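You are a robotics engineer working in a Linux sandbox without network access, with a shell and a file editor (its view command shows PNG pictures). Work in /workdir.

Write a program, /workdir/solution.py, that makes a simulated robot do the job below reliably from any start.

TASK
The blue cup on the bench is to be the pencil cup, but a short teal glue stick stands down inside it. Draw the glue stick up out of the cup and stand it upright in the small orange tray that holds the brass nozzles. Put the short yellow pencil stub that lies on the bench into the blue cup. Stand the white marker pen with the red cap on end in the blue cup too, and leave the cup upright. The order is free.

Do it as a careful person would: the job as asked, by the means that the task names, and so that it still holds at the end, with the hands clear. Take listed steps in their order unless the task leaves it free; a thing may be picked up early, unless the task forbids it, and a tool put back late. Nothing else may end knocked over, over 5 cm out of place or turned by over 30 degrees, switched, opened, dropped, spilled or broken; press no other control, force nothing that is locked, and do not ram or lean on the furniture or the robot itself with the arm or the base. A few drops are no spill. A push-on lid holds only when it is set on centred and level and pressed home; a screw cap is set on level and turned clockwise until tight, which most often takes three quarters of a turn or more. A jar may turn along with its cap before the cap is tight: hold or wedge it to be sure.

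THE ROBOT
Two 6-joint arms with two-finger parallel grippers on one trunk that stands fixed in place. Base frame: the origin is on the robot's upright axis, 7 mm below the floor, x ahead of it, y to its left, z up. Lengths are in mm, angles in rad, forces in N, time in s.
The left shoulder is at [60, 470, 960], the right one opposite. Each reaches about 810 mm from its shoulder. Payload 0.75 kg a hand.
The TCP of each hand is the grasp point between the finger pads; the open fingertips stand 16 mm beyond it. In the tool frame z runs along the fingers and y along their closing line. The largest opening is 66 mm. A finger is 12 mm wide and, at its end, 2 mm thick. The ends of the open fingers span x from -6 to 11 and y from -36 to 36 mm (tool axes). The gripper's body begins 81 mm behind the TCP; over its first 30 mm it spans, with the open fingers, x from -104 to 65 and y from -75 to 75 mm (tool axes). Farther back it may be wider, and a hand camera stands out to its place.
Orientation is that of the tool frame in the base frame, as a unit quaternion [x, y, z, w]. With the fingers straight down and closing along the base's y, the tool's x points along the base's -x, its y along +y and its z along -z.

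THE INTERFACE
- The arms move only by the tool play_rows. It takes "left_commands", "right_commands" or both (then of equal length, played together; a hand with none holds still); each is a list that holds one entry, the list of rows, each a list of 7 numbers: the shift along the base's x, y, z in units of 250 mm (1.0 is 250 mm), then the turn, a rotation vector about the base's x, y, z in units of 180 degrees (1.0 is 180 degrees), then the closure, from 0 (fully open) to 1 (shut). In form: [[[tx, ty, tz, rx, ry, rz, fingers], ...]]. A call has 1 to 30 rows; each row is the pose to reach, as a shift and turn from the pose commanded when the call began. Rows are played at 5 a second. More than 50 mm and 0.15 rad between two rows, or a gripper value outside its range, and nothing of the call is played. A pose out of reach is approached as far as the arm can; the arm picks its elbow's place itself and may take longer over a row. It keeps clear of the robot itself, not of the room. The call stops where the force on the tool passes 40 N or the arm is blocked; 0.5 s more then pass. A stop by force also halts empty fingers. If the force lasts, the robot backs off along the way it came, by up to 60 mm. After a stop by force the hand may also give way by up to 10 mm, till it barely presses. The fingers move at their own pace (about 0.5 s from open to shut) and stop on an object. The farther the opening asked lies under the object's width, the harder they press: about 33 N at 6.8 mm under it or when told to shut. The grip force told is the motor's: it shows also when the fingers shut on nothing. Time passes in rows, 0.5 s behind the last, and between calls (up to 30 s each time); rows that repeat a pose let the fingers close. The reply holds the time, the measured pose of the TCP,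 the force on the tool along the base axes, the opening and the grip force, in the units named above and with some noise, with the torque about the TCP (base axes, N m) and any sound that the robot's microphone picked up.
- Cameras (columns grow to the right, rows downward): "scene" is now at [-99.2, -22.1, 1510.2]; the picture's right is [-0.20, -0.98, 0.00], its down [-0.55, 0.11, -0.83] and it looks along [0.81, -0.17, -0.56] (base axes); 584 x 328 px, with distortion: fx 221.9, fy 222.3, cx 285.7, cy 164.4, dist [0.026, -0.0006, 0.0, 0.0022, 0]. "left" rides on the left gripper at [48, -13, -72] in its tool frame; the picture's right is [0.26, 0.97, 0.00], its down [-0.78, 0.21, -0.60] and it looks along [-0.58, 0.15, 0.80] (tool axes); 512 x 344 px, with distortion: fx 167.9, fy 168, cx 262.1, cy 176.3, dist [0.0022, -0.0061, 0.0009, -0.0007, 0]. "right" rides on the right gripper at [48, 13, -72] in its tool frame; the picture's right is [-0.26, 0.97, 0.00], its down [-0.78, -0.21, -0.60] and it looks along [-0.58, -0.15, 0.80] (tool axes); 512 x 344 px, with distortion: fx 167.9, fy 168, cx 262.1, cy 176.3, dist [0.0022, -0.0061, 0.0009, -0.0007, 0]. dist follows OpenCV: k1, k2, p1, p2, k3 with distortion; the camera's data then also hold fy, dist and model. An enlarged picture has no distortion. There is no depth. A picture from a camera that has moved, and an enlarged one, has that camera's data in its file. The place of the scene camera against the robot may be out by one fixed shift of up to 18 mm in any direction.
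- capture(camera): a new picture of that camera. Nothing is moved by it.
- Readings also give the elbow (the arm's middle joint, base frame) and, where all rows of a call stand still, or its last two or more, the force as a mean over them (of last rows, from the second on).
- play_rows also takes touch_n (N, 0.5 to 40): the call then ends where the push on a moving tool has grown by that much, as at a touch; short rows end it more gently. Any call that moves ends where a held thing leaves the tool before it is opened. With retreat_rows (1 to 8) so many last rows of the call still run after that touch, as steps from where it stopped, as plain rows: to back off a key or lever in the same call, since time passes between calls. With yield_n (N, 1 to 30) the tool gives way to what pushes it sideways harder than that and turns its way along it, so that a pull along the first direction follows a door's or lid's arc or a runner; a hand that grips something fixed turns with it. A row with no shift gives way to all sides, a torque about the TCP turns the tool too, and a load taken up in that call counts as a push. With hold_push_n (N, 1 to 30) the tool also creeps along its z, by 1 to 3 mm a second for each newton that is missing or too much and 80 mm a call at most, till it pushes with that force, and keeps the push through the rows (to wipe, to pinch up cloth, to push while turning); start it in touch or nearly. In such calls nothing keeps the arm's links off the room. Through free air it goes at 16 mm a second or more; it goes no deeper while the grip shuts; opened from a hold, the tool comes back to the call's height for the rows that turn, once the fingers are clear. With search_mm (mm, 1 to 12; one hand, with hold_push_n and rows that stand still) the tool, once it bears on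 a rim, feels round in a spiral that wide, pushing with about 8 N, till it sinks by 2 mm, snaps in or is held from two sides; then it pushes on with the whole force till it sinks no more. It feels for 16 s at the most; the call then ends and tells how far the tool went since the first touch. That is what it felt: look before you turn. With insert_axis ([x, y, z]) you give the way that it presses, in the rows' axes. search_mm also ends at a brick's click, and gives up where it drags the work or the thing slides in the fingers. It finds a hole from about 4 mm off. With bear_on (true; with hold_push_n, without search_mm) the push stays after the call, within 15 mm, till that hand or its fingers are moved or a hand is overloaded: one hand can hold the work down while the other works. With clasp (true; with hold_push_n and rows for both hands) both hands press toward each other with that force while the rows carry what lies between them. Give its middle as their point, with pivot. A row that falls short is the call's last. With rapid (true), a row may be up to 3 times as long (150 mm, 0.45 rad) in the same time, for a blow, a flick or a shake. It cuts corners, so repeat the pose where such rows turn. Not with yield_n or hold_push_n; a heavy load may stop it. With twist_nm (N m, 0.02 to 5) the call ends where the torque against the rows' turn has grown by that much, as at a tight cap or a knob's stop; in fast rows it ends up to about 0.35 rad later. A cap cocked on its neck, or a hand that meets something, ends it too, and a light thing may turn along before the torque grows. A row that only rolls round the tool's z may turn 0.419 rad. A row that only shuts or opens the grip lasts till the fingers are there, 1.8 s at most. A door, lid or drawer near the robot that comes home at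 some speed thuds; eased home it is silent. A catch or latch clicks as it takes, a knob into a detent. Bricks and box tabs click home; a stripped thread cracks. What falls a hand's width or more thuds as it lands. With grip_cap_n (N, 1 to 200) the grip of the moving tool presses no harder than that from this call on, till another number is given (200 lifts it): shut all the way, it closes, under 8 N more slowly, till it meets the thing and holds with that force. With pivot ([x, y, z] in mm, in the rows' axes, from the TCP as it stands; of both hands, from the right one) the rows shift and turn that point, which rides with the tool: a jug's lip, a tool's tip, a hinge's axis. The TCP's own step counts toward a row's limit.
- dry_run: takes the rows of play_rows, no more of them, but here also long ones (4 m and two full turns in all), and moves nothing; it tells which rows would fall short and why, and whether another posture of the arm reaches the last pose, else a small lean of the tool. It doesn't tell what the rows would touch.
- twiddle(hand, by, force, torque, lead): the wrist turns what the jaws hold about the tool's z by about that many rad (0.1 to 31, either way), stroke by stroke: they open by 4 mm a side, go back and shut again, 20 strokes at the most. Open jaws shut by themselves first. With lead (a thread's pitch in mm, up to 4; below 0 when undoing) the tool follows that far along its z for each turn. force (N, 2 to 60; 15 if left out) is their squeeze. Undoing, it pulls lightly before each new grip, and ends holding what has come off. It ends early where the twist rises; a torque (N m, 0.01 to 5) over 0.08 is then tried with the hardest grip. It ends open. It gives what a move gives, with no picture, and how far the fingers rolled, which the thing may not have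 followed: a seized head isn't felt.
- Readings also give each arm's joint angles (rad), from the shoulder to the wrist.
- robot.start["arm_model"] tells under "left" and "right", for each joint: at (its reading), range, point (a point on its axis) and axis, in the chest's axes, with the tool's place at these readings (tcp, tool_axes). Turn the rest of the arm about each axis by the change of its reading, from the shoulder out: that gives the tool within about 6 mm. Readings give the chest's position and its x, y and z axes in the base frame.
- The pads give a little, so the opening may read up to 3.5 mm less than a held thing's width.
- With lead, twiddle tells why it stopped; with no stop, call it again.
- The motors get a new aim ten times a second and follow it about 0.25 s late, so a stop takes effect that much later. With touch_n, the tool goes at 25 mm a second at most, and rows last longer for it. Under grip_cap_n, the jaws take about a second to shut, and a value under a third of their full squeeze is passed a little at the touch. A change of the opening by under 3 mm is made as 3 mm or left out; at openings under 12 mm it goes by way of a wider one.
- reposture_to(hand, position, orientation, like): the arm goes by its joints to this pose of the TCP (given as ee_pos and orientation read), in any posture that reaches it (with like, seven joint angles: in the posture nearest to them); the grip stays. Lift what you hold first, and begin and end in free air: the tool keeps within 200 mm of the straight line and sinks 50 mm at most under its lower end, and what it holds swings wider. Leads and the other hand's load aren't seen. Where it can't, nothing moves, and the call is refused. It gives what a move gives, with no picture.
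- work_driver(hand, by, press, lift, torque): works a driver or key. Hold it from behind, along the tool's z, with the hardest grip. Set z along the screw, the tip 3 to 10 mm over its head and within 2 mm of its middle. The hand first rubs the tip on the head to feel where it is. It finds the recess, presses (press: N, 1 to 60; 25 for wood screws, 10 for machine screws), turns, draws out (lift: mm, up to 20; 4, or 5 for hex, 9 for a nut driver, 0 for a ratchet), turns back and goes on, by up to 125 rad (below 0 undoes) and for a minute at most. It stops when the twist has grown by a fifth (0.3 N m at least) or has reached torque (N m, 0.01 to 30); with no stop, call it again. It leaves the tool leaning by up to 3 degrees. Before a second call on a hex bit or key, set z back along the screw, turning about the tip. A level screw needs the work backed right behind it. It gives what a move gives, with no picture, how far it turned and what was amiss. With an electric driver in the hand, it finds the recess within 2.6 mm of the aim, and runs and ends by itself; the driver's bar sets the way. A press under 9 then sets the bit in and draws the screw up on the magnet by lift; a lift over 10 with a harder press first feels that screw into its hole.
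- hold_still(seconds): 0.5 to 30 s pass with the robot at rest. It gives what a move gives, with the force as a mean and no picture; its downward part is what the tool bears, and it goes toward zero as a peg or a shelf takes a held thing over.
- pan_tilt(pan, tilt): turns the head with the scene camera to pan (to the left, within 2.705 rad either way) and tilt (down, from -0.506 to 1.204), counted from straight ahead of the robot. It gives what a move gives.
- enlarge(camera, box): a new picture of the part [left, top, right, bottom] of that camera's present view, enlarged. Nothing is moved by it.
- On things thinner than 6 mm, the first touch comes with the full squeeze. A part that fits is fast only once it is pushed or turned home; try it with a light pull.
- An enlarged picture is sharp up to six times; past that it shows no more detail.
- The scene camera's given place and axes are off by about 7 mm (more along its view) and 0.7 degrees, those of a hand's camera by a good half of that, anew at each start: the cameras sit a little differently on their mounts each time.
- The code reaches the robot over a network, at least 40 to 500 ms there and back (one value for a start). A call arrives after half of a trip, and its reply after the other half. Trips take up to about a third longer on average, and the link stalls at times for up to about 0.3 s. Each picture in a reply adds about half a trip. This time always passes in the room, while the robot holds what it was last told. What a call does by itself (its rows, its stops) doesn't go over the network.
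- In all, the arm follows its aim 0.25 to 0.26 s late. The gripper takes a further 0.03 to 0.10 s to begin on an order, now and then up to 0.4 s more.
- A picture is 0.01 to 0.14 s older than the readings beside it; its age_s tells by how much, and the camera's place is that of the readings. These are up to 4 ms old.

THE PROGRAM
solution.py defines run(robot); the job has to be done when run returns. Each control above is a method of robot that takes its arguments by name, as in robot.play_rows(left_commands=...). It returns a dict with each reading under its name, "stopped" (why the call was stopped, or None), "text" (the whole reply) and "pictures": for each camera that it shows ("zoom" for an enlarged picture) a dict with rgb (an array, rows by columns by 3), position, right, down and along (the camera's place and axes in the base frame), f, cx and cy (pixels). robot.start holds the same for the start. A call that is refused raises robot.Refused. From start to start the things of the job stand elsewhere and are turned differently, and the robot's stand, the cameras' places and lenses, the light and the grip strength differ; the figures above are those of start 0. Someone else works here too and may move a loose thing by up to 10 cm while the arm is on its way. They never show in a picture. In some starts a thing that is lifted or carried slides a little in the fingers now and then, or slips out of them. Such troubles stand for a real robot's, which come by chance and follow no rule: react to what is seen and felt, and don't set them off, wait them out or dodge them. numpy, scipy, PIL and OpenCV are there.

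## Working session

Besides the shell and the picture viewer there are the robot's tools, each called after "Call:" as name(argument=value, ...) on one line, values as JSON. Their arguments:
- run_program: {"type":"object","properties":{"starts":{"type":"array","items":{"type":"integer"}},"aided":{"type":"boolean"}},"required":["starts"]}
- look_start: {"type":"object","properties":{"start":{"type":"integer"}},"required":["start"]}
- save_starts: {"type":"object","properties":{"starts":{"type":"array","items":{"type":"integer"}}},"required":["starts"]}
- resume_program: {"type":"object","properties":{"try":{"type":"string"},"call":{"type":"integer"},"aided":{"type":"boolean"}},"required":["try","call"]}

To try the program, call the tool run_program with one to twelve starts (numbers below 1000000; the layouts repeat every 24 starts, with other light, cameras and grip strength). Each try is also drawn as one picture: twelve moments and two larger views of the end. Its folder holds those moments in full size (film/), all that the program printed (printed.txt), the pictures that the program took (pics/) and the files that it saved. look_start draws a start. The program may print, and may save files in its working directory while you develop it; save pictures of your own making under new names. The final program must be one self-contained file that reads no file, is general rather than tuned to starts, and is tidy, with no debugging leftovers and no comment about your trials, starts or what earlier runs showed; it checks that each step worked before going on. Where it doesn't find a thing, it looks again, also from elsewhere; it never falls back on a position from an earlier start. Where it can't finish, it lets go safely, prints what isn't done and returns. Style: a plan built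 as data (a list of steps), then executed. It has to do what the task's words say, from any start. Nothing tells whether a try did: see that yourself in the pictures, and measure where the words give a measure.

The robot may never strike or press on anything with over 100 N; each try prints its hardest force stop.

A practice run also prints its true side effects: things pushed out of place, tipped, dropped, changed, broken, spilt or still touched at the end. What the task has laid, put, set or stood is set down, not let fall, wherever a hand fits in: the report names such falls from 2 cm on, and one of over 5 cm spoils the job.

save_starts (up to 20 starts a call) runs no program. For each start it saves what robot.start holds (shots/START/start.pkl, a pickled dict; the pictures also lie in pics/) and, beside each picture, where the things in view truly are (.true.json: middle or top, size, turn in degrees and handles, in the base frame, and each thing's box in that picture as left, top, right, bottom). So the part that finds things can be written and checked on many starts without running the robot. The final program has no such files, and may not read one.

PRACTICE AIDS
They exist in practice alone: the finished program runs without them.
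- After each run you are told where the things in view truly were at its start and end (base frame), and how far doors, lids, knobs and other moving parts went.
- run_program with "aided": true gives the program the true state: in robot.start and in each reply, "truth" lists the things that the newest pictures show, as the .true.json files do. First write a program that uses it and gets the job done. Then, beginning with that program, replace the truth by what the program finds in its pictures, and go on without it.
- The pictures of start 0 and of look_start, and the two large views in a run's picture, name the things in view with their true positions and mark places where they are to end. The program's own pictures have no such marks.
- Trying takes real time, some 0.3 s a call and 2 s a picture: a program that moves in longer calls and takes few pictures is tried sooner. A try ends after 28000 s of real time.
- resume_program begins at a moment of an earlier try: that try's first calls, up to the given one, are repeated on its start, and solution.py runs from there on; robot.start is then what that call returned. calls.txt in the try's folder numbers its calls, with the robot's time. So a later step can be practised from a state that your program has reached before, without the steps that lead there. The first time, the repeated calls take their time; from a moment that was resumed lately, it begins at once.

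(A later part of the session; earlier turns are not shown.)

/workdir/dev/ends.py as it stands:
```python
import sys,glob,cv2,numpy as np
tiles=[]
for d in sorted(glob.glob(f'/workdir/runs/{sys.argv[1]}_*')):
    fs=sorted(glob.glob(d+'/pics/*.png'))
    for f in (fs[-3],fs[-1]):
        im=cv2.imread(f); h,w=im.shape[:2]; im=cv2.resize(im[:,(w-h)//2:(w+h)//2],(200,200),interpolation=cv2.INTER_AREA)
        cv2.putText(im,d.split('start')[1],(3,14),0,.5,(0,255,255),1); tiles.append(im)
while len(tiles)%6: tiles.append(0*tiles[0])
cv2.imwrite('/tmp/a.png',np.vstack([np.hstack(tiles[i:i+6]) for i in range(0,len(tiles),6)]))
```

Call:
run_program(starts=[1020,1021,1022,1023,1024,1025,1026,1027,1028,1029,1030,1031])

```text
start 1020: the program ran to its end; ended at 227 s after 179 calls; force stops 0; side effects: none; picture: runs/029_start1020/film.png
truly, at the start (base frame, mm): glue stick middle [532.0, 23.0, 926.0], turned -134.0 degrees; screw tray top [491.0, 115.0, 872.0], turned -133.0 degrees; carpenter pencil middle [426.0, 30.0, 872.0], turned 110.0 degrees; printed cup middle [532.0, 23.0, 906.0], turned -134.0 degrees; marker pen middle [621.0, -118.0, 878.0], turned -139.0 degrees; brass nozzle middle [477.0, 111.0, 877.0], turned -143.0 degrees; screw tray middle [491.0, 115.0, 881.0], turned -133.0 degrees; ball bearing middle [630.0, 109.0, 872.0], turned -134.0 degrees; ball bearing middle [659.0, 81.0, 872.0], turned -134.0 degrees
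truly, at the end (base frame, mm): glue stick middle [520.0, 122.0, 921.0], turned -81.0 degrees; screw tray top [491.0, 115.0, 872.0], turned -133.0 degrees; carpenter pencil middle [547.0, 5.0, 908.0], turned -136.0 degrees; printed cup middle [534.0, 20.0, 906.0], turned -134.0 degrees; marker pen middle [526.0, 29.0, 945.0], turned 128.0 degrees
truly, parts that move: press ram slides from 0 (shut) to 62 (open) mm: -0 at the start, -0 to -0 on the way, -0 at the end; press lever turns from 0 (shut) to 110 (open) degrees: -0 at the start, -0 to -0 on the way, -0 at the end
stand the marker pen in the cup: the marker pen is not where it was
stand the glue stick in the tray: done
put the pencil stub into the cup: done
stand the marker pen in the cup: done

start 1021: the program ran to its end; ended at 258 s after 183 calls; force stops 0; side effects: none; picture: runs/029_start1021/film.png
truly, at the start (base frame, mm): glue stick middle [554.0, 6.0, 926.0], turned -94.0 degrees; screw tray top [382.0, 106.0, 871.0], turned 78.0 degrees; carpenter pencil middle [482.0, -8.0, 871.0], turned 15.0 degrees; printed cup middle [554.0, 6.0, 906.0], turned -94.0 degrees; marker pen middle [629.0, -119.0, 877.0], turned 33.0 degrees; screw tray middle [382.0, 106.0, 881.0], turned 78.0 degrees; brass nozzle middle [387.0, 93.0, 876.0], turned 68.0 degrees; brass nozzle middle [392.0, 117.0, 876.0], turned 68.0 degrees; press ram middle [465.0, 414.0, 1031.0], slid to -0.0 (shut 0.0, open 62.0); ball bearing middle [574.0, 135.0, 872.0], turned -94.0 degrees; sanding block middle [546.0, 287.0, 883.0], turned -94.0 degrees; press lever middle [505.0, 454.0, 1128.0], turned to -0.0 degrees (shut 0.0, open 110.0); printed wheel middle [589.0, 204.0, 874.0], turned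 -94.0 degrees; ball bearing middle [614.0, 132.0, 872.0], turned -94.0 degrees; cleaning cloth middle [294.0, 278.0, 734.0], its own corners [[297.0, 390.0, 655.0], [281.0, 163.0, 662.0], [294.0, 171.0, 663.0], [304.0, 397.0, 670.0]], 9% lying open
truly, at the end (base frame, mm): glue stick middle [362.0, 87.0, 921.0], turned -37.0 degrees; screw tray top [382.0, 106.0, 871.0], turned 78.0 degrees; carpenter pencil middle [572.0, -9.0, 908.0], turned -129.0 degrees; printed cup middle [556.0, 5.0, 906.0], turned -93.0 degrees; marker pen middle [545.0, 15.0, 945.0], turned 102.0 degrees; press ram middle [465.0, 414.0, 1031.0], slid to -0.0 (shut 0.0, open 62.0); press lever middle [505.0, 454.0, 1128.0], turned to -0.0 degrees (shut 0.0, open 110.0); sanding block middle [546.0, 287.0, 883.0], turned -94.0 degrees; steel cup middle [635.0, 401.0, 898.0], turned -94.0 degrees; cleaning cloth middle [294.0, 278.0, 734.0], its own corners [[297.0, 390.0, 655.0], [281.0, 163.0, 662.0], [294.0, 171.0, 663.0], [304.0, 397.0, 670.0]], 9% lying open; brass nozzle middle [392.0, 117.0, 876.0], turned 68.0 degrees; screw tray middle [382.0, 106.0, 881.0], turned 78.0 degrees; lid middle [704.0, 516.0, 1032.0], turned -4.0 degrees
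truly, parts that move: press ram slides from 0 (shut) to 62 (open) mm: -0 at the start, -0 to -0 on the way, -0 at the end; press lever turns from 0 (shut) to 110 (open) degrees: -0 at the start, -0 to -0 on the way, -0 at the end
stand the marker pen in the cup: the marker pen slipped out of the fingers
stand the glue stick in the tray: done
put the pencil stub into the cup: done
stand the marker pen in the cup: done

start 1022: the program ran to its end; ended at 537 s after 311 calls; force stops 0; side effects: bead cup tipped; bead cup was pushed out of place; picture: runs/029_start1022/film.png
truly, at the start (base frame, mm): glue stick middle [528.0, 44.0, 916.0], turned -130.0 degrees; screw tray top [497.0, 256.0, 862.0], turned 134.0 degrees; carpenter pencil middle [318.0, 101.0, 862.0], turned 174.0 degrees; printed cup middle [528.0, 44.0, 896.0], turned -130.0 degrees; marker pen middle [628.0, -130.0, 868.0], turned 137.0 degrees; screw tray middle [497.0, 256.0, 871.0], turned 134.0 degrees; brass nozzle middle [494.0, 270.0, 867.0], turned 124.0 degrees; brass nozzle middle [511.0, 252.0, 867.0], turned 124.0 degrees; ball bearing middle [620.0, 137.0, 862.0], turned -130.0 degrees; ball bearing middle [650.0, 112.0, 862.0], turned -130.0 degrees; printed wheel middle [672.0, 185.0, 865.0], turned -130.0 degrees
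truly, at the end (base frame, mm): glue stick middle [504.0, 225.0, 911.0], turned -134.0 degrees; screw tray top [497.0, 255.0, 862.0], turned 134.0 degrees; carpenter pencil middle [524.0, 11.0, 866.0], turned -70.0 degrees; printed cup middle [515.0, 12.0, 894.0], turned 115.0 degrees; marker pen middle [429.0, 125.0, 867.0], turned -55.0 degrees; brass nozzle middle [494.0, 270.0, 867.0], turned 124.0 degrees; screw tray middle [497.0, 255.0, 871.0], turned 134.0 degrees; brass nozzle middle [511.0, 252.0, 867.0], turned 124.0 degrees; press ram middle [693.0, 428.0, 1021.0], slid to -0.0 (shut 0.0, open 62.0)
truly, parts that move: press ram slides from 0 (shut) to 62 (open) mm: -0 at the start, -0 to -0 on the way, -0 at the end; press lever turns from 0 (shut) to 110 (open) degrees: -0 at the start, -0 to -0 on the way, -0 at the end
stand the marker pen in the cup: the marker pen slipped out of the fingers
stand the marker pen in the cup: the marker pen slipped out of the fingers
stand the marker pen in the cup: the marker pen slipped out of the fingers
stand the marker pen in the cup: the cup is not where it was
stand the marker pen in the cup: the cup is not where it was
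stand the marker pen in the cup: the cup is nowhere to be seen
stand the glue stick in the tray: done
put the pencil stub into the cup: done
stand the marker pen in the cup: NOT done, the cup is nowhere to be seen

start 1023: the program ran to its end; ended at 269 s after 172 calls; force stops 0; side effects: none; picture: runs/029_start1023/film.png
truly, at the start (base frame, mm): glue stick middle [526.0, -39.0, 924.0], turned -137.0 degrees; screw tray top [452.0, 63.0, 870.0], turned 40.0 degrees; carpenter pencil middle [389.0, 5.0, 870.0], turned 67.0 degrees; printed cup middle [526.0, -39.0, 904.0], turned -137.0 degrees; marker pen middle [578.0, -291.0, 876.0], turned 98.0 degrees; brass nozzle middle [447.0, 50.0, 875.0], turned 30.0 degrees; screw tray middle [452.0, 63.0, 879.0], turned 40.0 degrees; ball bearing middle [627.0, 43.0, 870.0], turned -137.0 degrees; ball bearing middle [654.0, 14.0, 870.0], turned -137.0 degrees
truly, at the end (base frame, mm): glue stick middle [442.0, 78.0, 919.0], turned -158.0 degrees; screw tray top [452.0, 63.0, 870.0], turned 40.0 degrees; carpenter pencil middle [542.0, -23.0, 906.0], turned -49.0 degrees; printed cup middle [528.0, -37.0, 904.0], turned -136.0 degrees; marker pen middle [511.0, -39.0, 933.0], turned 174.0 degrees
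truly, parts that move: press ram slides from 0 (shut) to 62 (open) mm: -0 at the start, -0 to -0 on the way, -0 at the end
stand the glue stick in the tray: done
put the pencil stub into the cup: done
stand the marker pen in the cup: done

start 1024: the program ran to its end; ended at 245 s after 180 calls; force stops 0; side effects: none; picture: runs/029_start1024/film.png
truly, at the start (base frame, mm): glue stick middle [511.0, -27.0, 926.0], turned -139.0 degrees; screw tray top [591.0, 225.0, 872.0], turned 38.0 degrees; carpenter pencil middle [350.0, 92.0, 872.0], turned -57.0 degrees; printed cup middle [511.0, -27.0, 906.0], turned -139.0 degrees; marker pen middle [622.0, -249.0, 878.0], turned -24.0 degrees; screw tray middle [591.0, 225.0, 881.0], turned 38.0 degrees; ball bearing middle [616.0, 50.0, 872.0], turned -139.0 degrees
truly, at the end (base frame, mm): glue stick middle [582.0, 239.0, 921.0], turned -102.0 degrees; screw tray top [591.0, 224.0, 872.0], turned 38.0 degrees; carpenter pencil middle [524.0, -14.0, 908.0], turned 135.0 degrees; printed cup middle [511.0, -27.0, 906.0], turned -139.0 degrees; marker pen middle [503.0, -34.0, 945.0], turned 61.0 degrees
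truly, parts that move: press ram slides from 0 (shut) to 62 (open) mm: -0 at the start, -0 to -0 on the way, -0 at the end; press lever turns from 0 (shut) to 110 (open) degrees: -0 at the start, -0 to -0 on the way, -0 at the end
stand the marker pen in the cup: the marker pen is not where it was
stand the glue stick in the tray: done
put the pencil stub into the cup: done
stand the marker pen in the cup: done

start 1025: the program ran to its end; ended at 261 s after 199 calls; force stops 0; side effects: none; picture: runs/029_start1025/film.png
truly, at the start (base frame, mm): glue stick middle [546.0, 5.0, 923.0], turned -130.0 degrees; screw tray top [527.0, 203.0, 868.0], turned 128.0 degrees; carpenter pencil middle [365.0, 86.0, 869.0], turned -19.0 degrees; printed cup middle [546.0, 5.0, 903.0], turned -130.0 degrees; marker pen middle [550.0, -96.0, 874.0], turned -45.0 degrees; screw tray middle [527.0, 203.0, 878.0], turned 128.0 degrees; ball bearing middle [638.0, 97.0, 869.0], turned -130.0 degrees
truly, at the end (base frame, mm): glue stick middle [516.0, 191.0, 918.0], turned -79.0 degrees; screw tray top [528.0, 203.0, 868.0], turned 128.0 degrees; carpenter pencil middle [567.0, -9.0, 905.0], turned -130.0 degrees; printed cup middle [550.0, 3.0, 903.0], turned -130.0 degrees; marker pen middle [541.0, 7.0, 942.0], turned 110.0 degrees; screw tray middle [528.0, 203.0, 878.0], turned 128.0 degrees
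truly, parts that move: press ram slides from 0 (shut) to 62 (open) mm: -0 at the start, -0 to -0 on the way, -0 at the end; press lever turns from 0 (shut) to 110 (open) degrees: -0 at the start, -0 to -0 on the way, -0 at the end
stand the glue stick in the tray: the left hand doesn't get to its place
stand the marker pen in the cup: the marker pen is not where it was
stand the glue stick in the tray: done
put the pencil stub into the cup: done
stand the marker pen in the cup: done

start 1026: the program ran to its end; ended at 269 s after 156 calls; force stops 0; side effects: none; picture: runs/029_start1026/film.png
truly, at the start (base frame, mm): glue stick middle [536.0, 2.0, 922.0], turned -139.0 degrees; screw tray top [554.0, 244.0, 868.0], turned -104.0 degrees; carpenter pencil middle [336.0, 56.0, 868.0], turned -116.0 degrees; printed cup middle [536.0, 2.0, 903.0], turned -139.0 degrees; marker pen middle [476.0, -113.0, 874.0], turned 172.0 degrees; screw tray middle [554.0, 244.0, 877.0], turned -104.0 degrees; ball bearing middle [640.0, 81.0, 868.0], turned -139.0 degrees
truly, at the end (base frame, mm): glue stick middle [572.0, 238.0, 917.0], turned -161.0 degrees; screw tray top [554.0, 244.0, 868.0], turned -104.0 degrees; carpenter pencil middle [555.0, -16.0, 905.0], turned 45.0 degrees; printed cup middle [537.0, 1.0, 903.0], turned -137.0 degrees; marker pen middle [531.0, 8.0, 942.0], turned 97.0 degrees; brass nozzle middle [543.0, 233.0, 873.0], turned -114.0 degrees; screw tray middle [554.0, 244.0, 877.0], turned -104.0 degrees
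truly, parts that move: press ram slides from 0 (shut) to 62 (open) mm: -0 at the start, -0 to -0 on the way, -0 at the end; press lever turns from 0 (shut) to 110 (open) degrees: -0 at the start, -0 to -0 on the way, -0 at the end
stand the glue stick in the tray: done
put the pencil stub into the cup: done
stand the marker pen in the cup: done

start 1027: the program ran to its end; ended at 335 s after 206 calls; force stops 0; side effects: none; picture: runs/029_start1027/film.png
truly, at the start (base frame, mm): glue stick middle [526.0, -22.0, 916.0], turned -139.0 degrees; screw tray top [558.0, 219.0, 862.0], turned 63.0 degrees; carpenter pencil middle [433.0, 130.0, 862.0], turned 127.0 degrees; printed cup middle [526.0, -22.0, 896.0], turned -139.0 degrees; marker pen middle [536.0, -159.0, 868.0], turned 38.0 degrees; screw tray middle [558.0, 219.0, 871.0], turned 63.0 degrees; ball bearing middle [631.0, 55.0, 862.0], turned -139.0 degrees
truly, at the end (base frame, mm): glue stick middle [554.0, 251.0, 911.0], turned 150.0 degrees; screw tray top [558.0, 219.0, 862.0], turned 63.0 degrees; carpenter pencil middle [543.0, -7.0, 898.0], turned -44.0 degrees; printed cup middle [529.0, -21.0, 896.0], turned -142.0 degrees; marker pen middle [520.0, -26.0, 935.0], turned 45.0 degrees
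truly, parts that move: press ram slides from 0 (shut) to 62 (open) mm: -0 at the start, -0 to -0 on the way, -0 at the end; press lever turns from 0 (shut) to 110 (open) degrees: -0 at the start, -0 to -0 on the way, -0 at the end
put the pencil stub into the cup: the pencil stub is not where it was
stand the marker pen in the cup: the marker pen slipped out of the fingers
stand the glue stick in the tray: done
put the pencil stub into the cup: done
stand the marker pen in the cup: done

start 1028: the program ran to its end; ended at 206 s after 154 calls; force stops 0; side effects: none; picture: runs/029_start1028/film.png
truly, at the start (base frame, mm): glue stick middle [374.0, -382.0, 923.0], turned 178.0 degrees; screw tray top [475.0, -262.0, 869.0], turned 164.0 degrees; carpenter pencil middle [321.0, -207.0, 869.0], turned 21.0 degrees; printed cup middle [374.0, -382.0, 903.0], turned 178.0 degrees; marker pen middle [310.0, -494.0, 875.0], turned 144.0 degrees; ball bearing middle [504.0, -396.0, 869.0], turned 178.0 degrees; ball bearing middle [503.0, -436.0, 869.0], turned 178.0 degrees; screw tray middle [475.0, -262.0, 878.0], turned 164.0 degrees; hex driver middle [498.0, -536.0, 872.0], turned 178.0 degrees; printed wheel middle [573.0, -408.0, 872.0], turned 178.0 degrees
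truly, at the end (base frame, mm): glue stick middle [494.0, -285.0, 918.0], turned -172.0 degrees; screw tray top [475.0, -262.0, 869.0], turned 164.0 degrees; carpenter pencil middle [398.0, -384.0, 905.0], turned -99.0 degrees; printed cup middle [377.0, -383.0, 903.0], turned -178.0 degrees; marker pen middle [367.0, -380.0, 942.0], turned 45.0 degrees; ball bearing middle [503.0, -436.0, 869.0], turned 178.0 degrees; ball bearing middle [504.0, -396.0, 869.0], turned 178.0 degrees; hex driver middle [498.0, -536.0, 872.0], turned 178.0 degrees; screw tray middle [475.0, -262.0, 878.0], turned 164.0 degrees; brass nozzle middle [465.0, -251.0, 874.0], turned 154.0 degrees; brass nozzle middle [489.0, -258.0, 874.0], turned 154.0 degrees; printed wheel middle [573.0, -408.0, 872.0], turned 178.0 degrees
truly, parts that move: press ram slides from 0 (shut) to 62 (open) mm: -0 at the start, -0 to -0 on the way, -0 at the end; press lever turns from 0 (shut) to 110 (open) degrees: -0 at the start, -0 to -0 on the way, -0 at the end
stand the glue stick in the tray: done
put the pencil stub into the cup: done
stand the marker pen in the cup: done

start 1029: the program ran to its end; ended at 253 s after 155 calls; force stops 0; side effects: none; picture: runs/029_start1029/film.png
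truly, at the start (base frame, mm): glue stick middle [506.0, -25.0, 918.0], turned -132.0 degrees; screw tray top [540.0, 243.0, 864.0], turned -160.0 degrees; carpenter pencil middle [443.0, 26.0, 864.0], turned -60.0 degrees; printed cup middle [506.0, -25.0, 898.0], turned -132.0 degrees; marker pen middle [617.0, -131.0, 870.0], turned 36.0 degrees; screw tray middle [540.0, 243.0, 873.0], turned -160.0 degrees; ball bearing middle [601.0, 64.0, 864.0], turned -132.0 degrees; press ram middle [686.0, 351.0, 1023.0], slid to -0.0 (shut 0.0, open 62.0); ball bearing middle [630.0, 37.0, 864.0], turned -132.0 degrees; printed wheel middle [655.0, 109.0, 867.0], turned -132.0 degrees; sanding block middle [672.0, 202.0, 876.0], turned -132.0 degrees
truly, at the end (base frame, mm): glue stick middle [573.0, 236.0, 913.0], turned -150.0 degrees; screw tray top [541.0, 243.0, 864.0], turned -160.0 degrees; carpenter pencil middle [520.0, -12.0, 900.0], turned 131.0 degrees; printed cup middle [506.0, -25.0, 898.0], turned -132.0 degrees; marker pen middle [497.0, -32.0, 937.0], turned 15.0 degrees; brass nozzle middle [526.0, 246.0, 869.0], turned -170.0 degrees; screw tray middle [541.0, 243.0, 873.0], turned -160.0 degrees; press ram middle [686.0, 351.0, 1023.0], slid to -0.0 (shut 0.0, open 62.0)
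truly, parts that move: press ram slides from 0 (shut) to 62 (open) mm: -0 at the start, -0 to -0 on the way, -0 at the end; press lever turns from 0 (shut) to 110 (open) degrees: -0 at the start, -0 to -0 on the way, -0 at the end
stand the glue stick in the tray: done
put the pencil stub into the cup: done
stand the marker pen in the cup: done

start 1030: the program ran to its end; ended at 191 s after 158 calls; force stops 0; side effects: none; picture: runs/029_start1030/film.png
truly, at the start (base frame, mm): glue stick middle [533.0, -13.0, 911.0], turned -136.0 degrees; screw tray top [570.0, 253.0, 857.0], turned -61.0 degrees; carpenter pencil middle [439.0, 42.0, 857.0], turned -1.0 degrees; printed cup middle [533.0, -13.0, 891.0], turned -136.0 degrees; marker pen middle [527.0, -161.0, 863.0], turned -48.0 degrees; screw tray middle [570.0, 253.0, 866.0], turned -61.0 degrees; ball bearing middle [633.0, 70.0, 857.0], turned -136.0 degrees
truly, at the end (base frame, mm): glue stick middle [573.0, 283.0, 906.0], turned -80.0 degrees; screw tray top [571.0, 253.0, 857.0], turned -61.0 degrees; carpenter pencil middle [550.0, -26.0, 894.0], turned -133.0 degrees; printed cup middle [533.0, -13.0, 891.0], turned -136.0 degrees; marker pen middle [523.0, -5.0, 930.0], turned 33.0 degrees; screw tray middle [571.0, 253.0, 866.0], turned -61.0 degrees
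truly, parts that move: press ram slides from 0 (shut) to 62 (open) mm: -0 at the start, -0 to -0 on the way, -0 at the end; press lever turns from 0 (shut) to 110 (open) degrees: -0 at the start, -0 to -0 on the way, -0 at the end
stand the glue stick in the tray: done
put the pencil stub into the cup: done
stand the marker pen in the cup: done

start 1031: the program ran to its end; ended at 275 s after 169 calls; force stops 0; side effects: none; picture: runs/029_start1031/film.png
truly, at the start (base frame, mm): glue stick middle [518.0, 40.0, 917.0], turned -129.0 degrees; screw tray top [494.0, 220.0, 862.0], turned -151.0 degrees; carpenter pencil middle [434.0, -11.0, 862.0], turned -37.0 degrees; printed cup middle [518.0, 40.0, 897.0], turned -129.0 degrees; marker pen middle [496.0, -96.0, 868.0], turned 169.0 degrees; screw tray middle [494.0, 220.0, 872.0], turned -151.0 degrees; ball bearing middle [607.0, 135.0, 863.0], turned -129.0 degrees; ball bearing middle [639.0, 110.0, 863.0], turned -129.0 degrees; printed wheel middle [659.0, 184.0, 865.0], turned -129.0 degrees
truly, at the end (base frame, mm): glue stick middle [480.0, 191.0, 912.0], turned -144.0 degrees; screw tray top [494.0, 220.0, 862.0], turned -151.0 degrees; carpenter pencil middle [533.0, 61.0, 899.0], turned 151.0 degrees; printed cup middle [521.0, 41.0, 897.0], turned -130.0 degrees; marker pen middle [518.0, 34.0, 936.0], turned 92.0 degrees; brass nozzle middle [480.0, 220.0, 867.0], turned -161.0 degrees; brass nozzle middle [502.0, 232.0, 867.0], turned -161.0 degrees; screw tray middle [494.0, 220.0, 872.0], turned -151.0 degrees; press ram middle [675.0, 427.0, 1022.0], slid to -0.0 (shut 0.0, open 62.0); cleaning cloth middle [457.0, 411.0, 725.0], its own corners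 [[522.0, 502.0, 646.0], [382.0, 324.0, 653.0], [396.0, 323.0, 654.0], [532.0, 504.0, 661.0]], 9% lying open
truly, parts that move: press ram slides from 0 (shut) to 62 (open) mm: -0 at the start, -0 to -0 on the way, -0 at the end; press lever turns from 0 (shut) to 110 (open) degrees: -0 at the start, -0 to -0 on the way, -0 at the end
put the pencil stub into the cup: the pencil stub is not where it was
stand the glue stick in the tray: done
put the pencil stub into the cup: done
stand the marker pen in the cup: done
```

```bash
cd /workdir && python3 dev/ends.py 029; cmp solution.py /tmp/final_v1.py && echo same
```

```text
same
```

View /tmp/a.png

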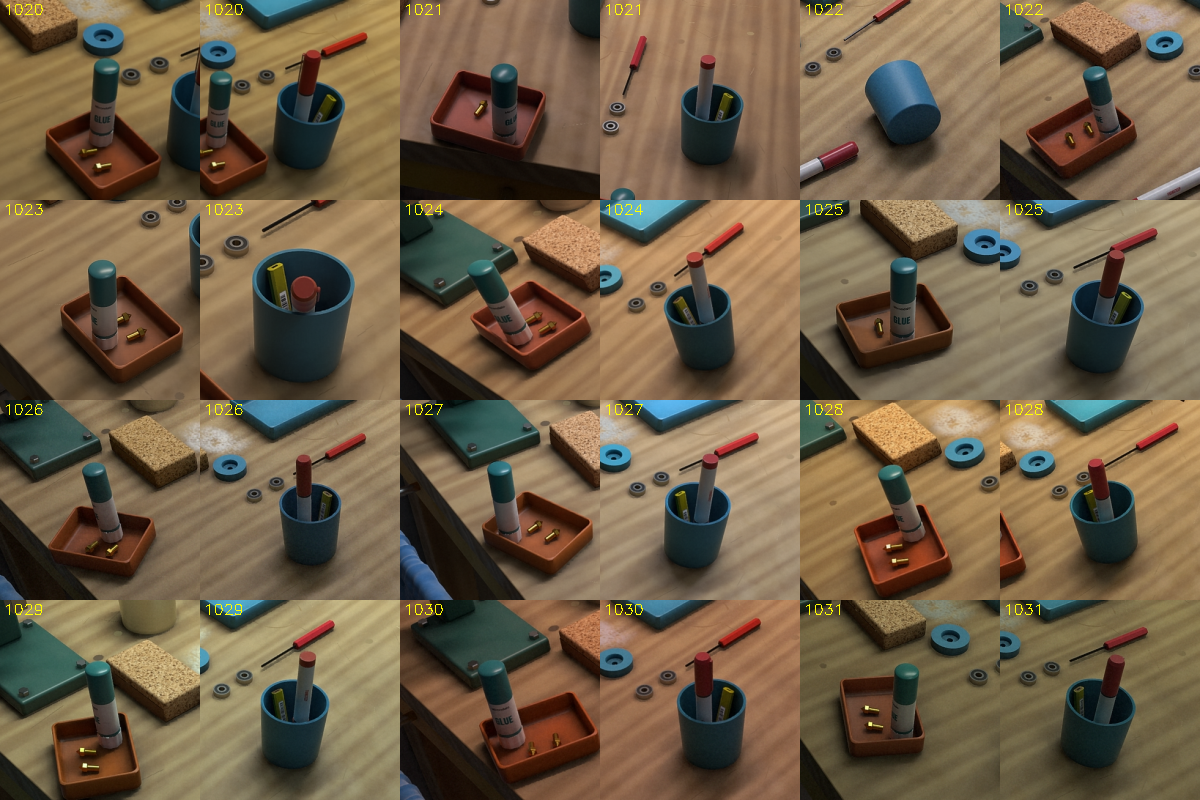

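```bash
cd /workdir; d=runs/029_start1022; sed -n '125,128p' $d/calls.txt | cut -c1-200; grep -n -i "stop" $d/calls.txt | cut -c1-160; ls $d/pics | grep -c png; ls $d/pics | grep png | tail -85 | sed 's/.png//' | tr '\n' ' '
```

```text
125 199.2 s play_rows
126 199.7 s enlarge
127 200.3 s enlarge
128 202.1 s play_rows
132
101_zoom 115_zoom 116_left 118_zoom 119_zoom 123_zoom 124_zoom 137_zoom 138_zoom 139_zoom 141_zoom 146_zoom 147_right 149_zoom 150_zoom 152_zoom 153_zoom 177_zoom 178_zoom 179_zoom 183_zoom 184_right 187_zoom 188_zoom 190_zoom 191_zoom 209_zoom 210_zoom 211_zoom 216_zoom 217_right 219_zoom 220_zoom 222_zoom 223_zoom 245_zoom 246_zoom 247_zoom 251_zoom 252_left 255_zoom 256_zoom 258_zoom 259_zoom 276_zoom 277_left 281_zoom 284_zoom 285_left 288_zoom 292_zoom 293_left 295_zoom 296_zoom 299_zoom 300_zoom 316_zoom 317_zoom 319_zoom 320_scene 321_zoom 324_left 325_left 326_zoom 329_zoom 330_zoom 331_scene 332_zoom 336_scene 337_zoom 338_zoom 339_scene 340_zoom 342_scene 343_zoom 344_zoom 345_scene 346_zoom 348_scene 349_zoom 350_zoom 351_scene 352_zoom 353_zoom 354_zoom 
```

View /workdir/runs/029_start1022/film.png

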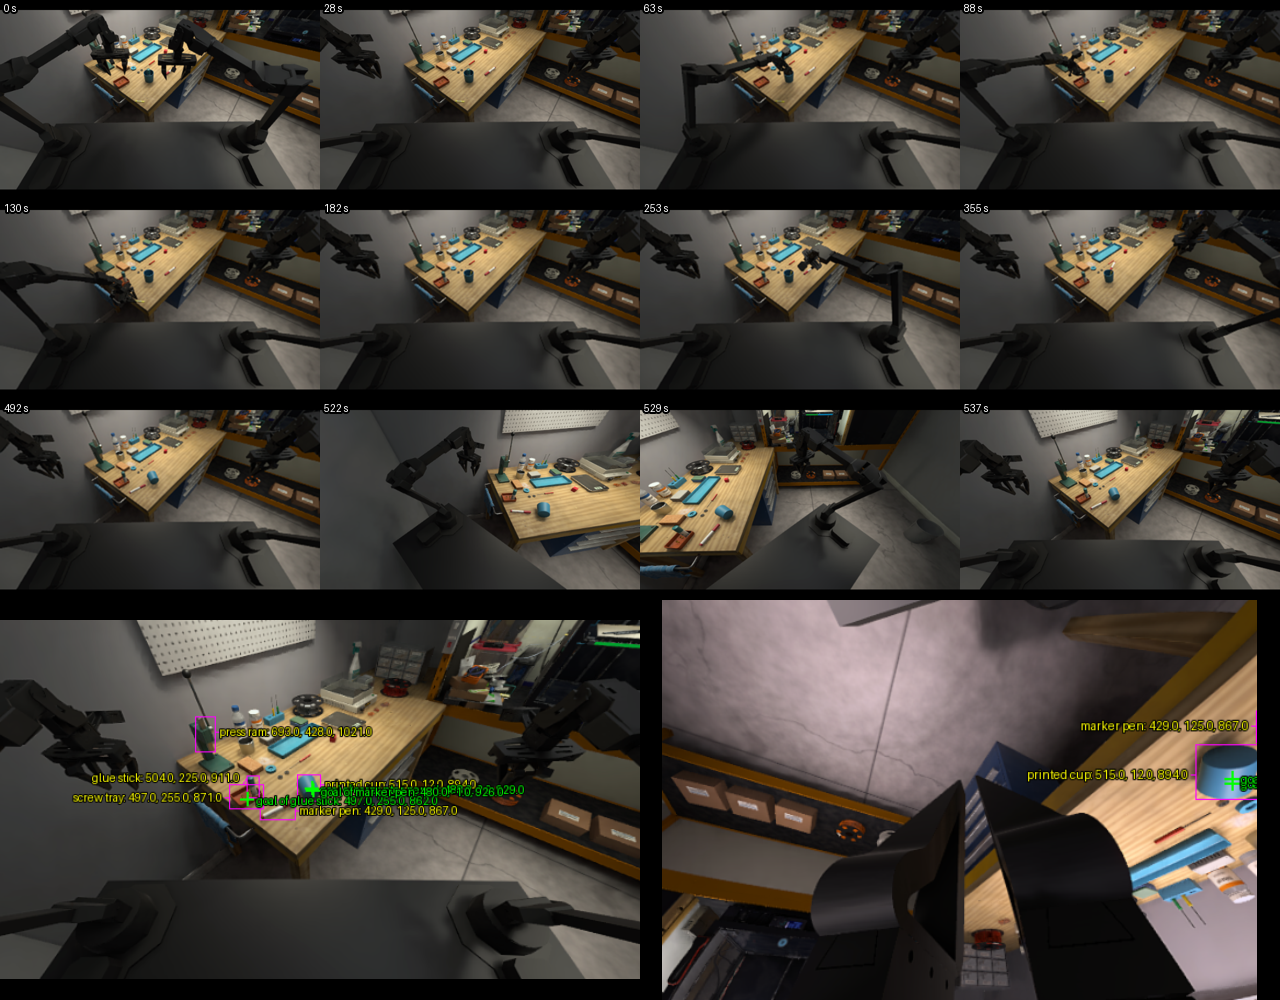

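```bash
cd /workdir && cat > dev/pp.py <<'E'
import sys,glob,cv2,numpy as np
d=sorted(glob.glob(f'/workdir/runs/*{sys.argv[1]}'))[-1]; tiles=[]
for n in sys.argv[2:]:
    f=glob.glob(f'{d}/pics/{int(n):03d}_*.png')[0]; im=cv2.resize(cv2.imread(f),(360,220),interpolation=cv2.INTER_AREA)
    cv2.putText(im,f.split('/')[-1][:-4],(3,14),0,.5,(0,255,255),1); tiles.append(im)
while len(tiles)%4: tiles.append(0*tiles[0])
cv2.imwrite('/tmp/a.png',np.vstack([np.hstack(tiles[i:i+4]) for i in range(0,len(tiles),4)]))
E
python3 dev/pp.py start1022 153 179 191 211 223 247 258 259 276 277 281 284 285 288 292 293
```

```text
(no output)
```

View /tmp/a.png

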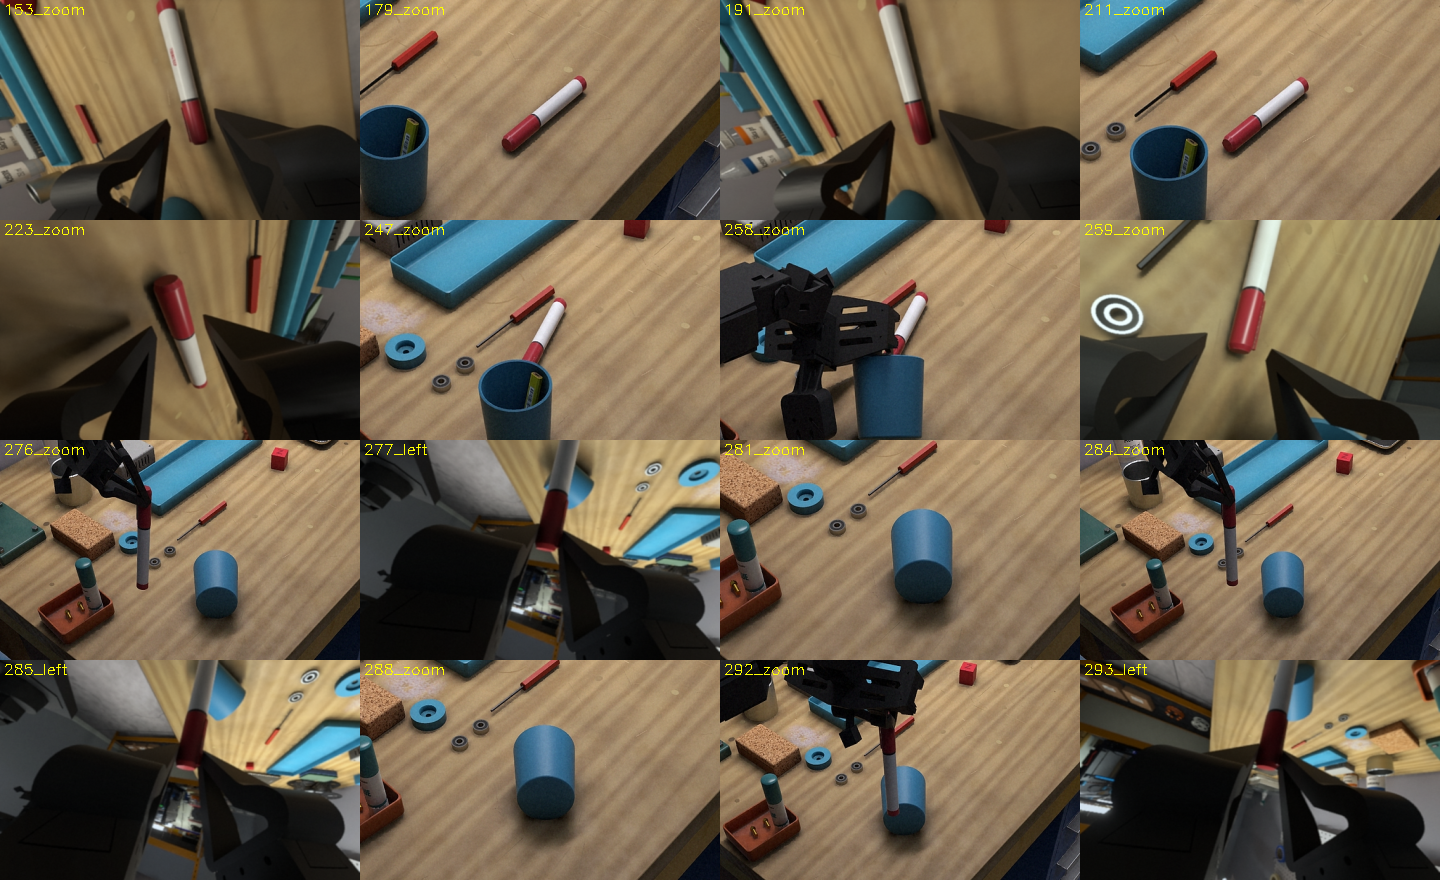

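```bash
cd /workdir && wc -l parts/* solution.py && cmp solution.py /tmp/final_v1.py && cat parts/g_grasp.py
```

```text
   142 parts/a_geometry.py
   140 parts/b_things.py
   160 parts/c_vision.py
   357 parts/d_world.py
   203 parts/e_arm.py
   229 parts/f_eyes.py
   162 parts/g_grasp.py
   294 parts/h_job.py
  1687 solution.py
  3374 total


# ---------------------------------------------------------------------------------------------------- grasping

RELEASE_PLAY = 8.0    # how much wider than a rod the fingers open to let it go
WORST_COST = 70.0     # of a grasp or a release that is still tried


def standing(world, rod, vessel, leans=(0.0,)):
    """Rings of poses on the roomiest spot of a vessel's floor, in the vessel's frame, and their costs."""
    feet = disc(60, 1.0) + vessel.floor * UP
    feet = feet[vessel.room(feet) > rod.half_y]
    others = [rod] + [thing for thing in world.berths if thing not in world.contents(vessel)]
    contents = world.distance(rod.spine(world.pose(vessel) @ shift(feet), 24), others).min(axis=1)
    clutter = norm(feet[:, None, :2] - world.berths[vessel].clutter[:, :2]).min(axis=1, initial=1e3) - 2
    room = np.min([vessel.room(feet), contents, clutter], axis=0)
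    ring = shift(feet[np.argmax(room - 0.03 * norm(feet))]) @ spins(36)
    return [(40 * abs(lean), ring @ frame(turn_y(lean), rod.half_x * abs(lean) * UP)) for lean in leans]


def nearly_standing(world, rod, vessel):
    return standing(world, rod, vessel, leans=(0.0, -0.12, 0.12, -0.25, 0.25))


def leaning(world, rod, vessel):
    """Rings of poses with the head just short of a cup's wall, which leave room for the marker, and their costs."""
    rings = []
    for (lean, cost), gap in product(((0.3, 0), (0.42, 1), (0.18, 5), (0.06, 10)), (0, 4, 8)):
        head = np.array([rod.length * np.sin(lean), 0, vessel.floor + rod.length * np.cos(lean)])
        foot = [vessel.room(head) - rod.half_x - 5, 0, vessel.floor + rod.half_x * np.sin(lean) + gap]
        rings.append((cost + gap, spins(36) @ frame(turn_y(lean), foot)))
    return rings


def lying(world, rod, vessel, points, room):
    """Rings of poses on the handiest open patch of the bench for each arm, in a vessel's frame, and their costs.

    A rod is easiest to take up again with its foot away from the shoulder.
    """
    postures = spins(32) @ frame(turn_y(np.pi / 2), [-rod.length / 2, 0, rod.half_x])
    cramped = (shortfall(room - rod.length / 2, 35, 7)
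               + shortfall(world.distance(points, [rod]) - rod.length / 2, 80, 20))
    rings = []
    for chain in world.chains.values():
        costs = cramped + ((norm(points - chain.shoulder) - 440) / 60) ** 2
        point = points[costs.argmin()]
        unhandy = 1 - postures[:, :3, 2] @ unit(chain.shoulder - point)
        rings.append((costs.min() + 12 * unhandy, inv(world.pose(vessel)) @ shift(point) @ postures))
    return rings


def awkwardness(arm, tools):
    """A cost of tool poses for a stretched elbow, a straight wrist, joints near their stops and the press."""
    q = arm.world.joints_for(arm.side, tools)
    margins = np.minimum(q - arm.chain.range[:, 0], arm.chain.range[:, 1] - q)
    return (shortfall(q[:, 2], 1.05, 0.2) + shortfall(q[:, 2], 0.6, 0.02) + shortfall(q[:, 4], 0.65, 0.12)
            + shortfall(margins, 0.3, 0.05).sum(axis=1) + 0.25 * q[:, 3] ** 2 + 0.05 * q[:, 5] ** 2
            + shortfall(arm.gap_to_press(q), 45, 8))


def eased(arm, tool, pivot, freedom):
    """A tool pose, tilted about a point by up to freedom where that is easier for the arm."""
    tilts = disc(1, 0.125)
    tools = shift(pivot) @ frame(turn(freedom * tilts)) @ shift(-pivot) @ tool
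    return tools[np.argmin(awkwardness(arm, tools) + 4 * norm(tilts))]


def lookout(arm, tool, thing):
    """An easy pose near a tool pose from which the hand's camera has a thing in view."""
    world = arm.world
    sways, tilts = (np.array(part) for part in zip(*product(disc(1, 1 / 3), repeat=2)))
    tools = frame(turn(0.45 * tilts) @ tool[:3, :3], tool[:3, 3] + 75 * sways)
    middle = apply(inv(tools @ world.mounts[arm.side]), thing.spine(world.pose(thing), 3)[1:2])[:, 0]
    off_centre = shortfall(unit(middle)[:, 2], np.cos(0.6), 0.03)
    return tools[np.argmin(awkwardness(arm, tools) + off_centre + 2 * norm(sways) + 3 * norm(tilts))]


def crowding(arm, tools, opening, rod):
    """A cost of tool poses at which the hand comes near the bench or a thing other than the rod."""
    world, points = arm.world, arm.body(opening)
    swept, back = apply(tools, points), TIP[2] - points[:, 2]
    near_things = shortfall(world.distance(swept, [rod]) / np.interp(back, [0, 50, 100], [5, 7, 22]), 1, 0.16)
    near_bench = shortfall(swept[:, back > 45, 2] - world.bench(), 27, 4)
    return near_things.max(axis=1) + near_bench.max(axis=1)


def best_release(arm, rod, hold, vessel, rings):
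    """The cost and the pose of the best spot for a rod's end, given the tool's pose in that end's frame."""
    best = np.inf, None
    for base, spots in rings:
        if np.min(base) < best[0]:
            tools = arm.world.pose(vessel) @ spots @ hold
            costs = base + (awkwardness(arm, tools) + awkwardness(arm, raised(tools, 30))) / 2
            few = np.argsort(costs)[:9]
            gaps = arm.world.distance(rod.spine(arm.world.pose(vessel) @ spots[few], 12), [rod, vessel]).min(axis=1)
            costs = (costs[few] + crowding(arm, tools[few], 2 * rod.half_y + RELEASE_PLAY, rod)
                     + shortfall(gaps, rod.half_y, 0.7))
            best = min(best, (costs.min(), spots[few[costs.argmin()]]), key=lambda release: release[0])
    return best


@dataclass
class Grasp:
    cost: float
    arm: Arm = None
    hold: np.ndarray = None    # the tool's pose in the rod's frame
    opening: float = 0.0

    def crowding(self, rod):
        tool = self.arm.world.pose(rod) @ self.hold
        return crowding(self.arm, np.array([backed(tool, by) for by in (0, 20, 40, 60)]), self.opening, rod).max()


def ways_to_upend(rod):
    """Ways (cost, end, grip, slant) to take a rod so that one of its ends can go down into a vessel."""
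    slants = np.radians(np.arange(10, 76, 5))
    return [(cost + shortfall(grip, rod.grips[0], 11) + shortfall(slant, 0.7, 0.2), end, grip, slant)
            for (end, cost), grip, slant in product(zip(rod.ends(), rod.end_costs), rod.grips, slants)]


def ways_to_shift(rod):
    """Ways (cost, end, grip, slant) to take a rod anywhere along its length."""
    return [(4 * abs(slant), frame(), grip, slant)
            for grip, slant in product(np.linspace(10, rod.length - 10, 7), np.linspace(-1.2, 1.2, 17))]


def holds(rod, on_ground, grip, slant):
    """Tool poses all round a rod, in the frame of one of its ends, with their costs.

    The fingers point at that end by the angle slant, and take the rod by grip short of its other end. On a lying
    rod their tips come down to the bench. The hand's camera is best on the side to which they point.
    """
    if on_ground:
        shares = np.linspace(-1.4, 1.4, 15) if rod.round else np.linspace(-1, 1, 11)
        angles, costs = shares * (0.55 if rod.round else 0.2), 6 * shares ** 2 + 6 * shares ** 4
        depths = (rod.half_x - rod.half_y * np.abs(np.sin(angles))) / np.cos(angles) - 5 * abs(np.sin(slant))
    else:
        angles = np.linspace(0, 2 * np.pi, 24 if rod.round else 2, endpoint=False)
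        depths, costs = np.full(len(angles), 7.0), np.zeros(len(angles))
    tips = np.outer(depths, [1, 0, 0]) + (rod.length - grip) * UP
    for flip in (0, np.pi):
        poses = frame(turn_z(angles)) @ frame(turn_y(np.pi / 2 + slant) @ turn_z(flip), tips) @ shift(-TIP)
        yield poses, costs + 6 * (slant * np.cos(flip) < 0)


def best_grasp(arms, rod, ways, vessel, rings):
    """The grasp that is easiest both to take where the rod is and to let go of on one of the spots, or None."""
    pose, best = arms[0].world.pose(rod), Grasp(WORST_COST)
    lift = 25 if lies(pose) else 70
    for (base, end, grip, slant), arm in product(sorted(ways, key=lambda way: way[0]), arms):
        for poses, costs in holds(rod, lies(pose), grip, slant) if base < best.cost else ():
            tools = pose @ end @ poses
            costs += base + (awkwardness(arm, tools) + awkwardness(arm, raised(tools, lift))) / 2
            for index, (play, tightness) in product(np.argsort(costs)[:3], ((22, 0), (12, 2.5))):
                grasp = Grasp(costs[index] + tightness, arm, end @ poses[index], 2 * rod.half_y + play)
                if grasp.cost < best.cost:
                    grasp.cost += grasp.crowding(rod)
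                if grasp.cost < best.cost:
                    grasp.cost += best_release(arm, rod, poses[index], vessel, rings)[0]
                if grasp.cost < best.cost:
                    best = grasp
    return best if best.arm else None
```

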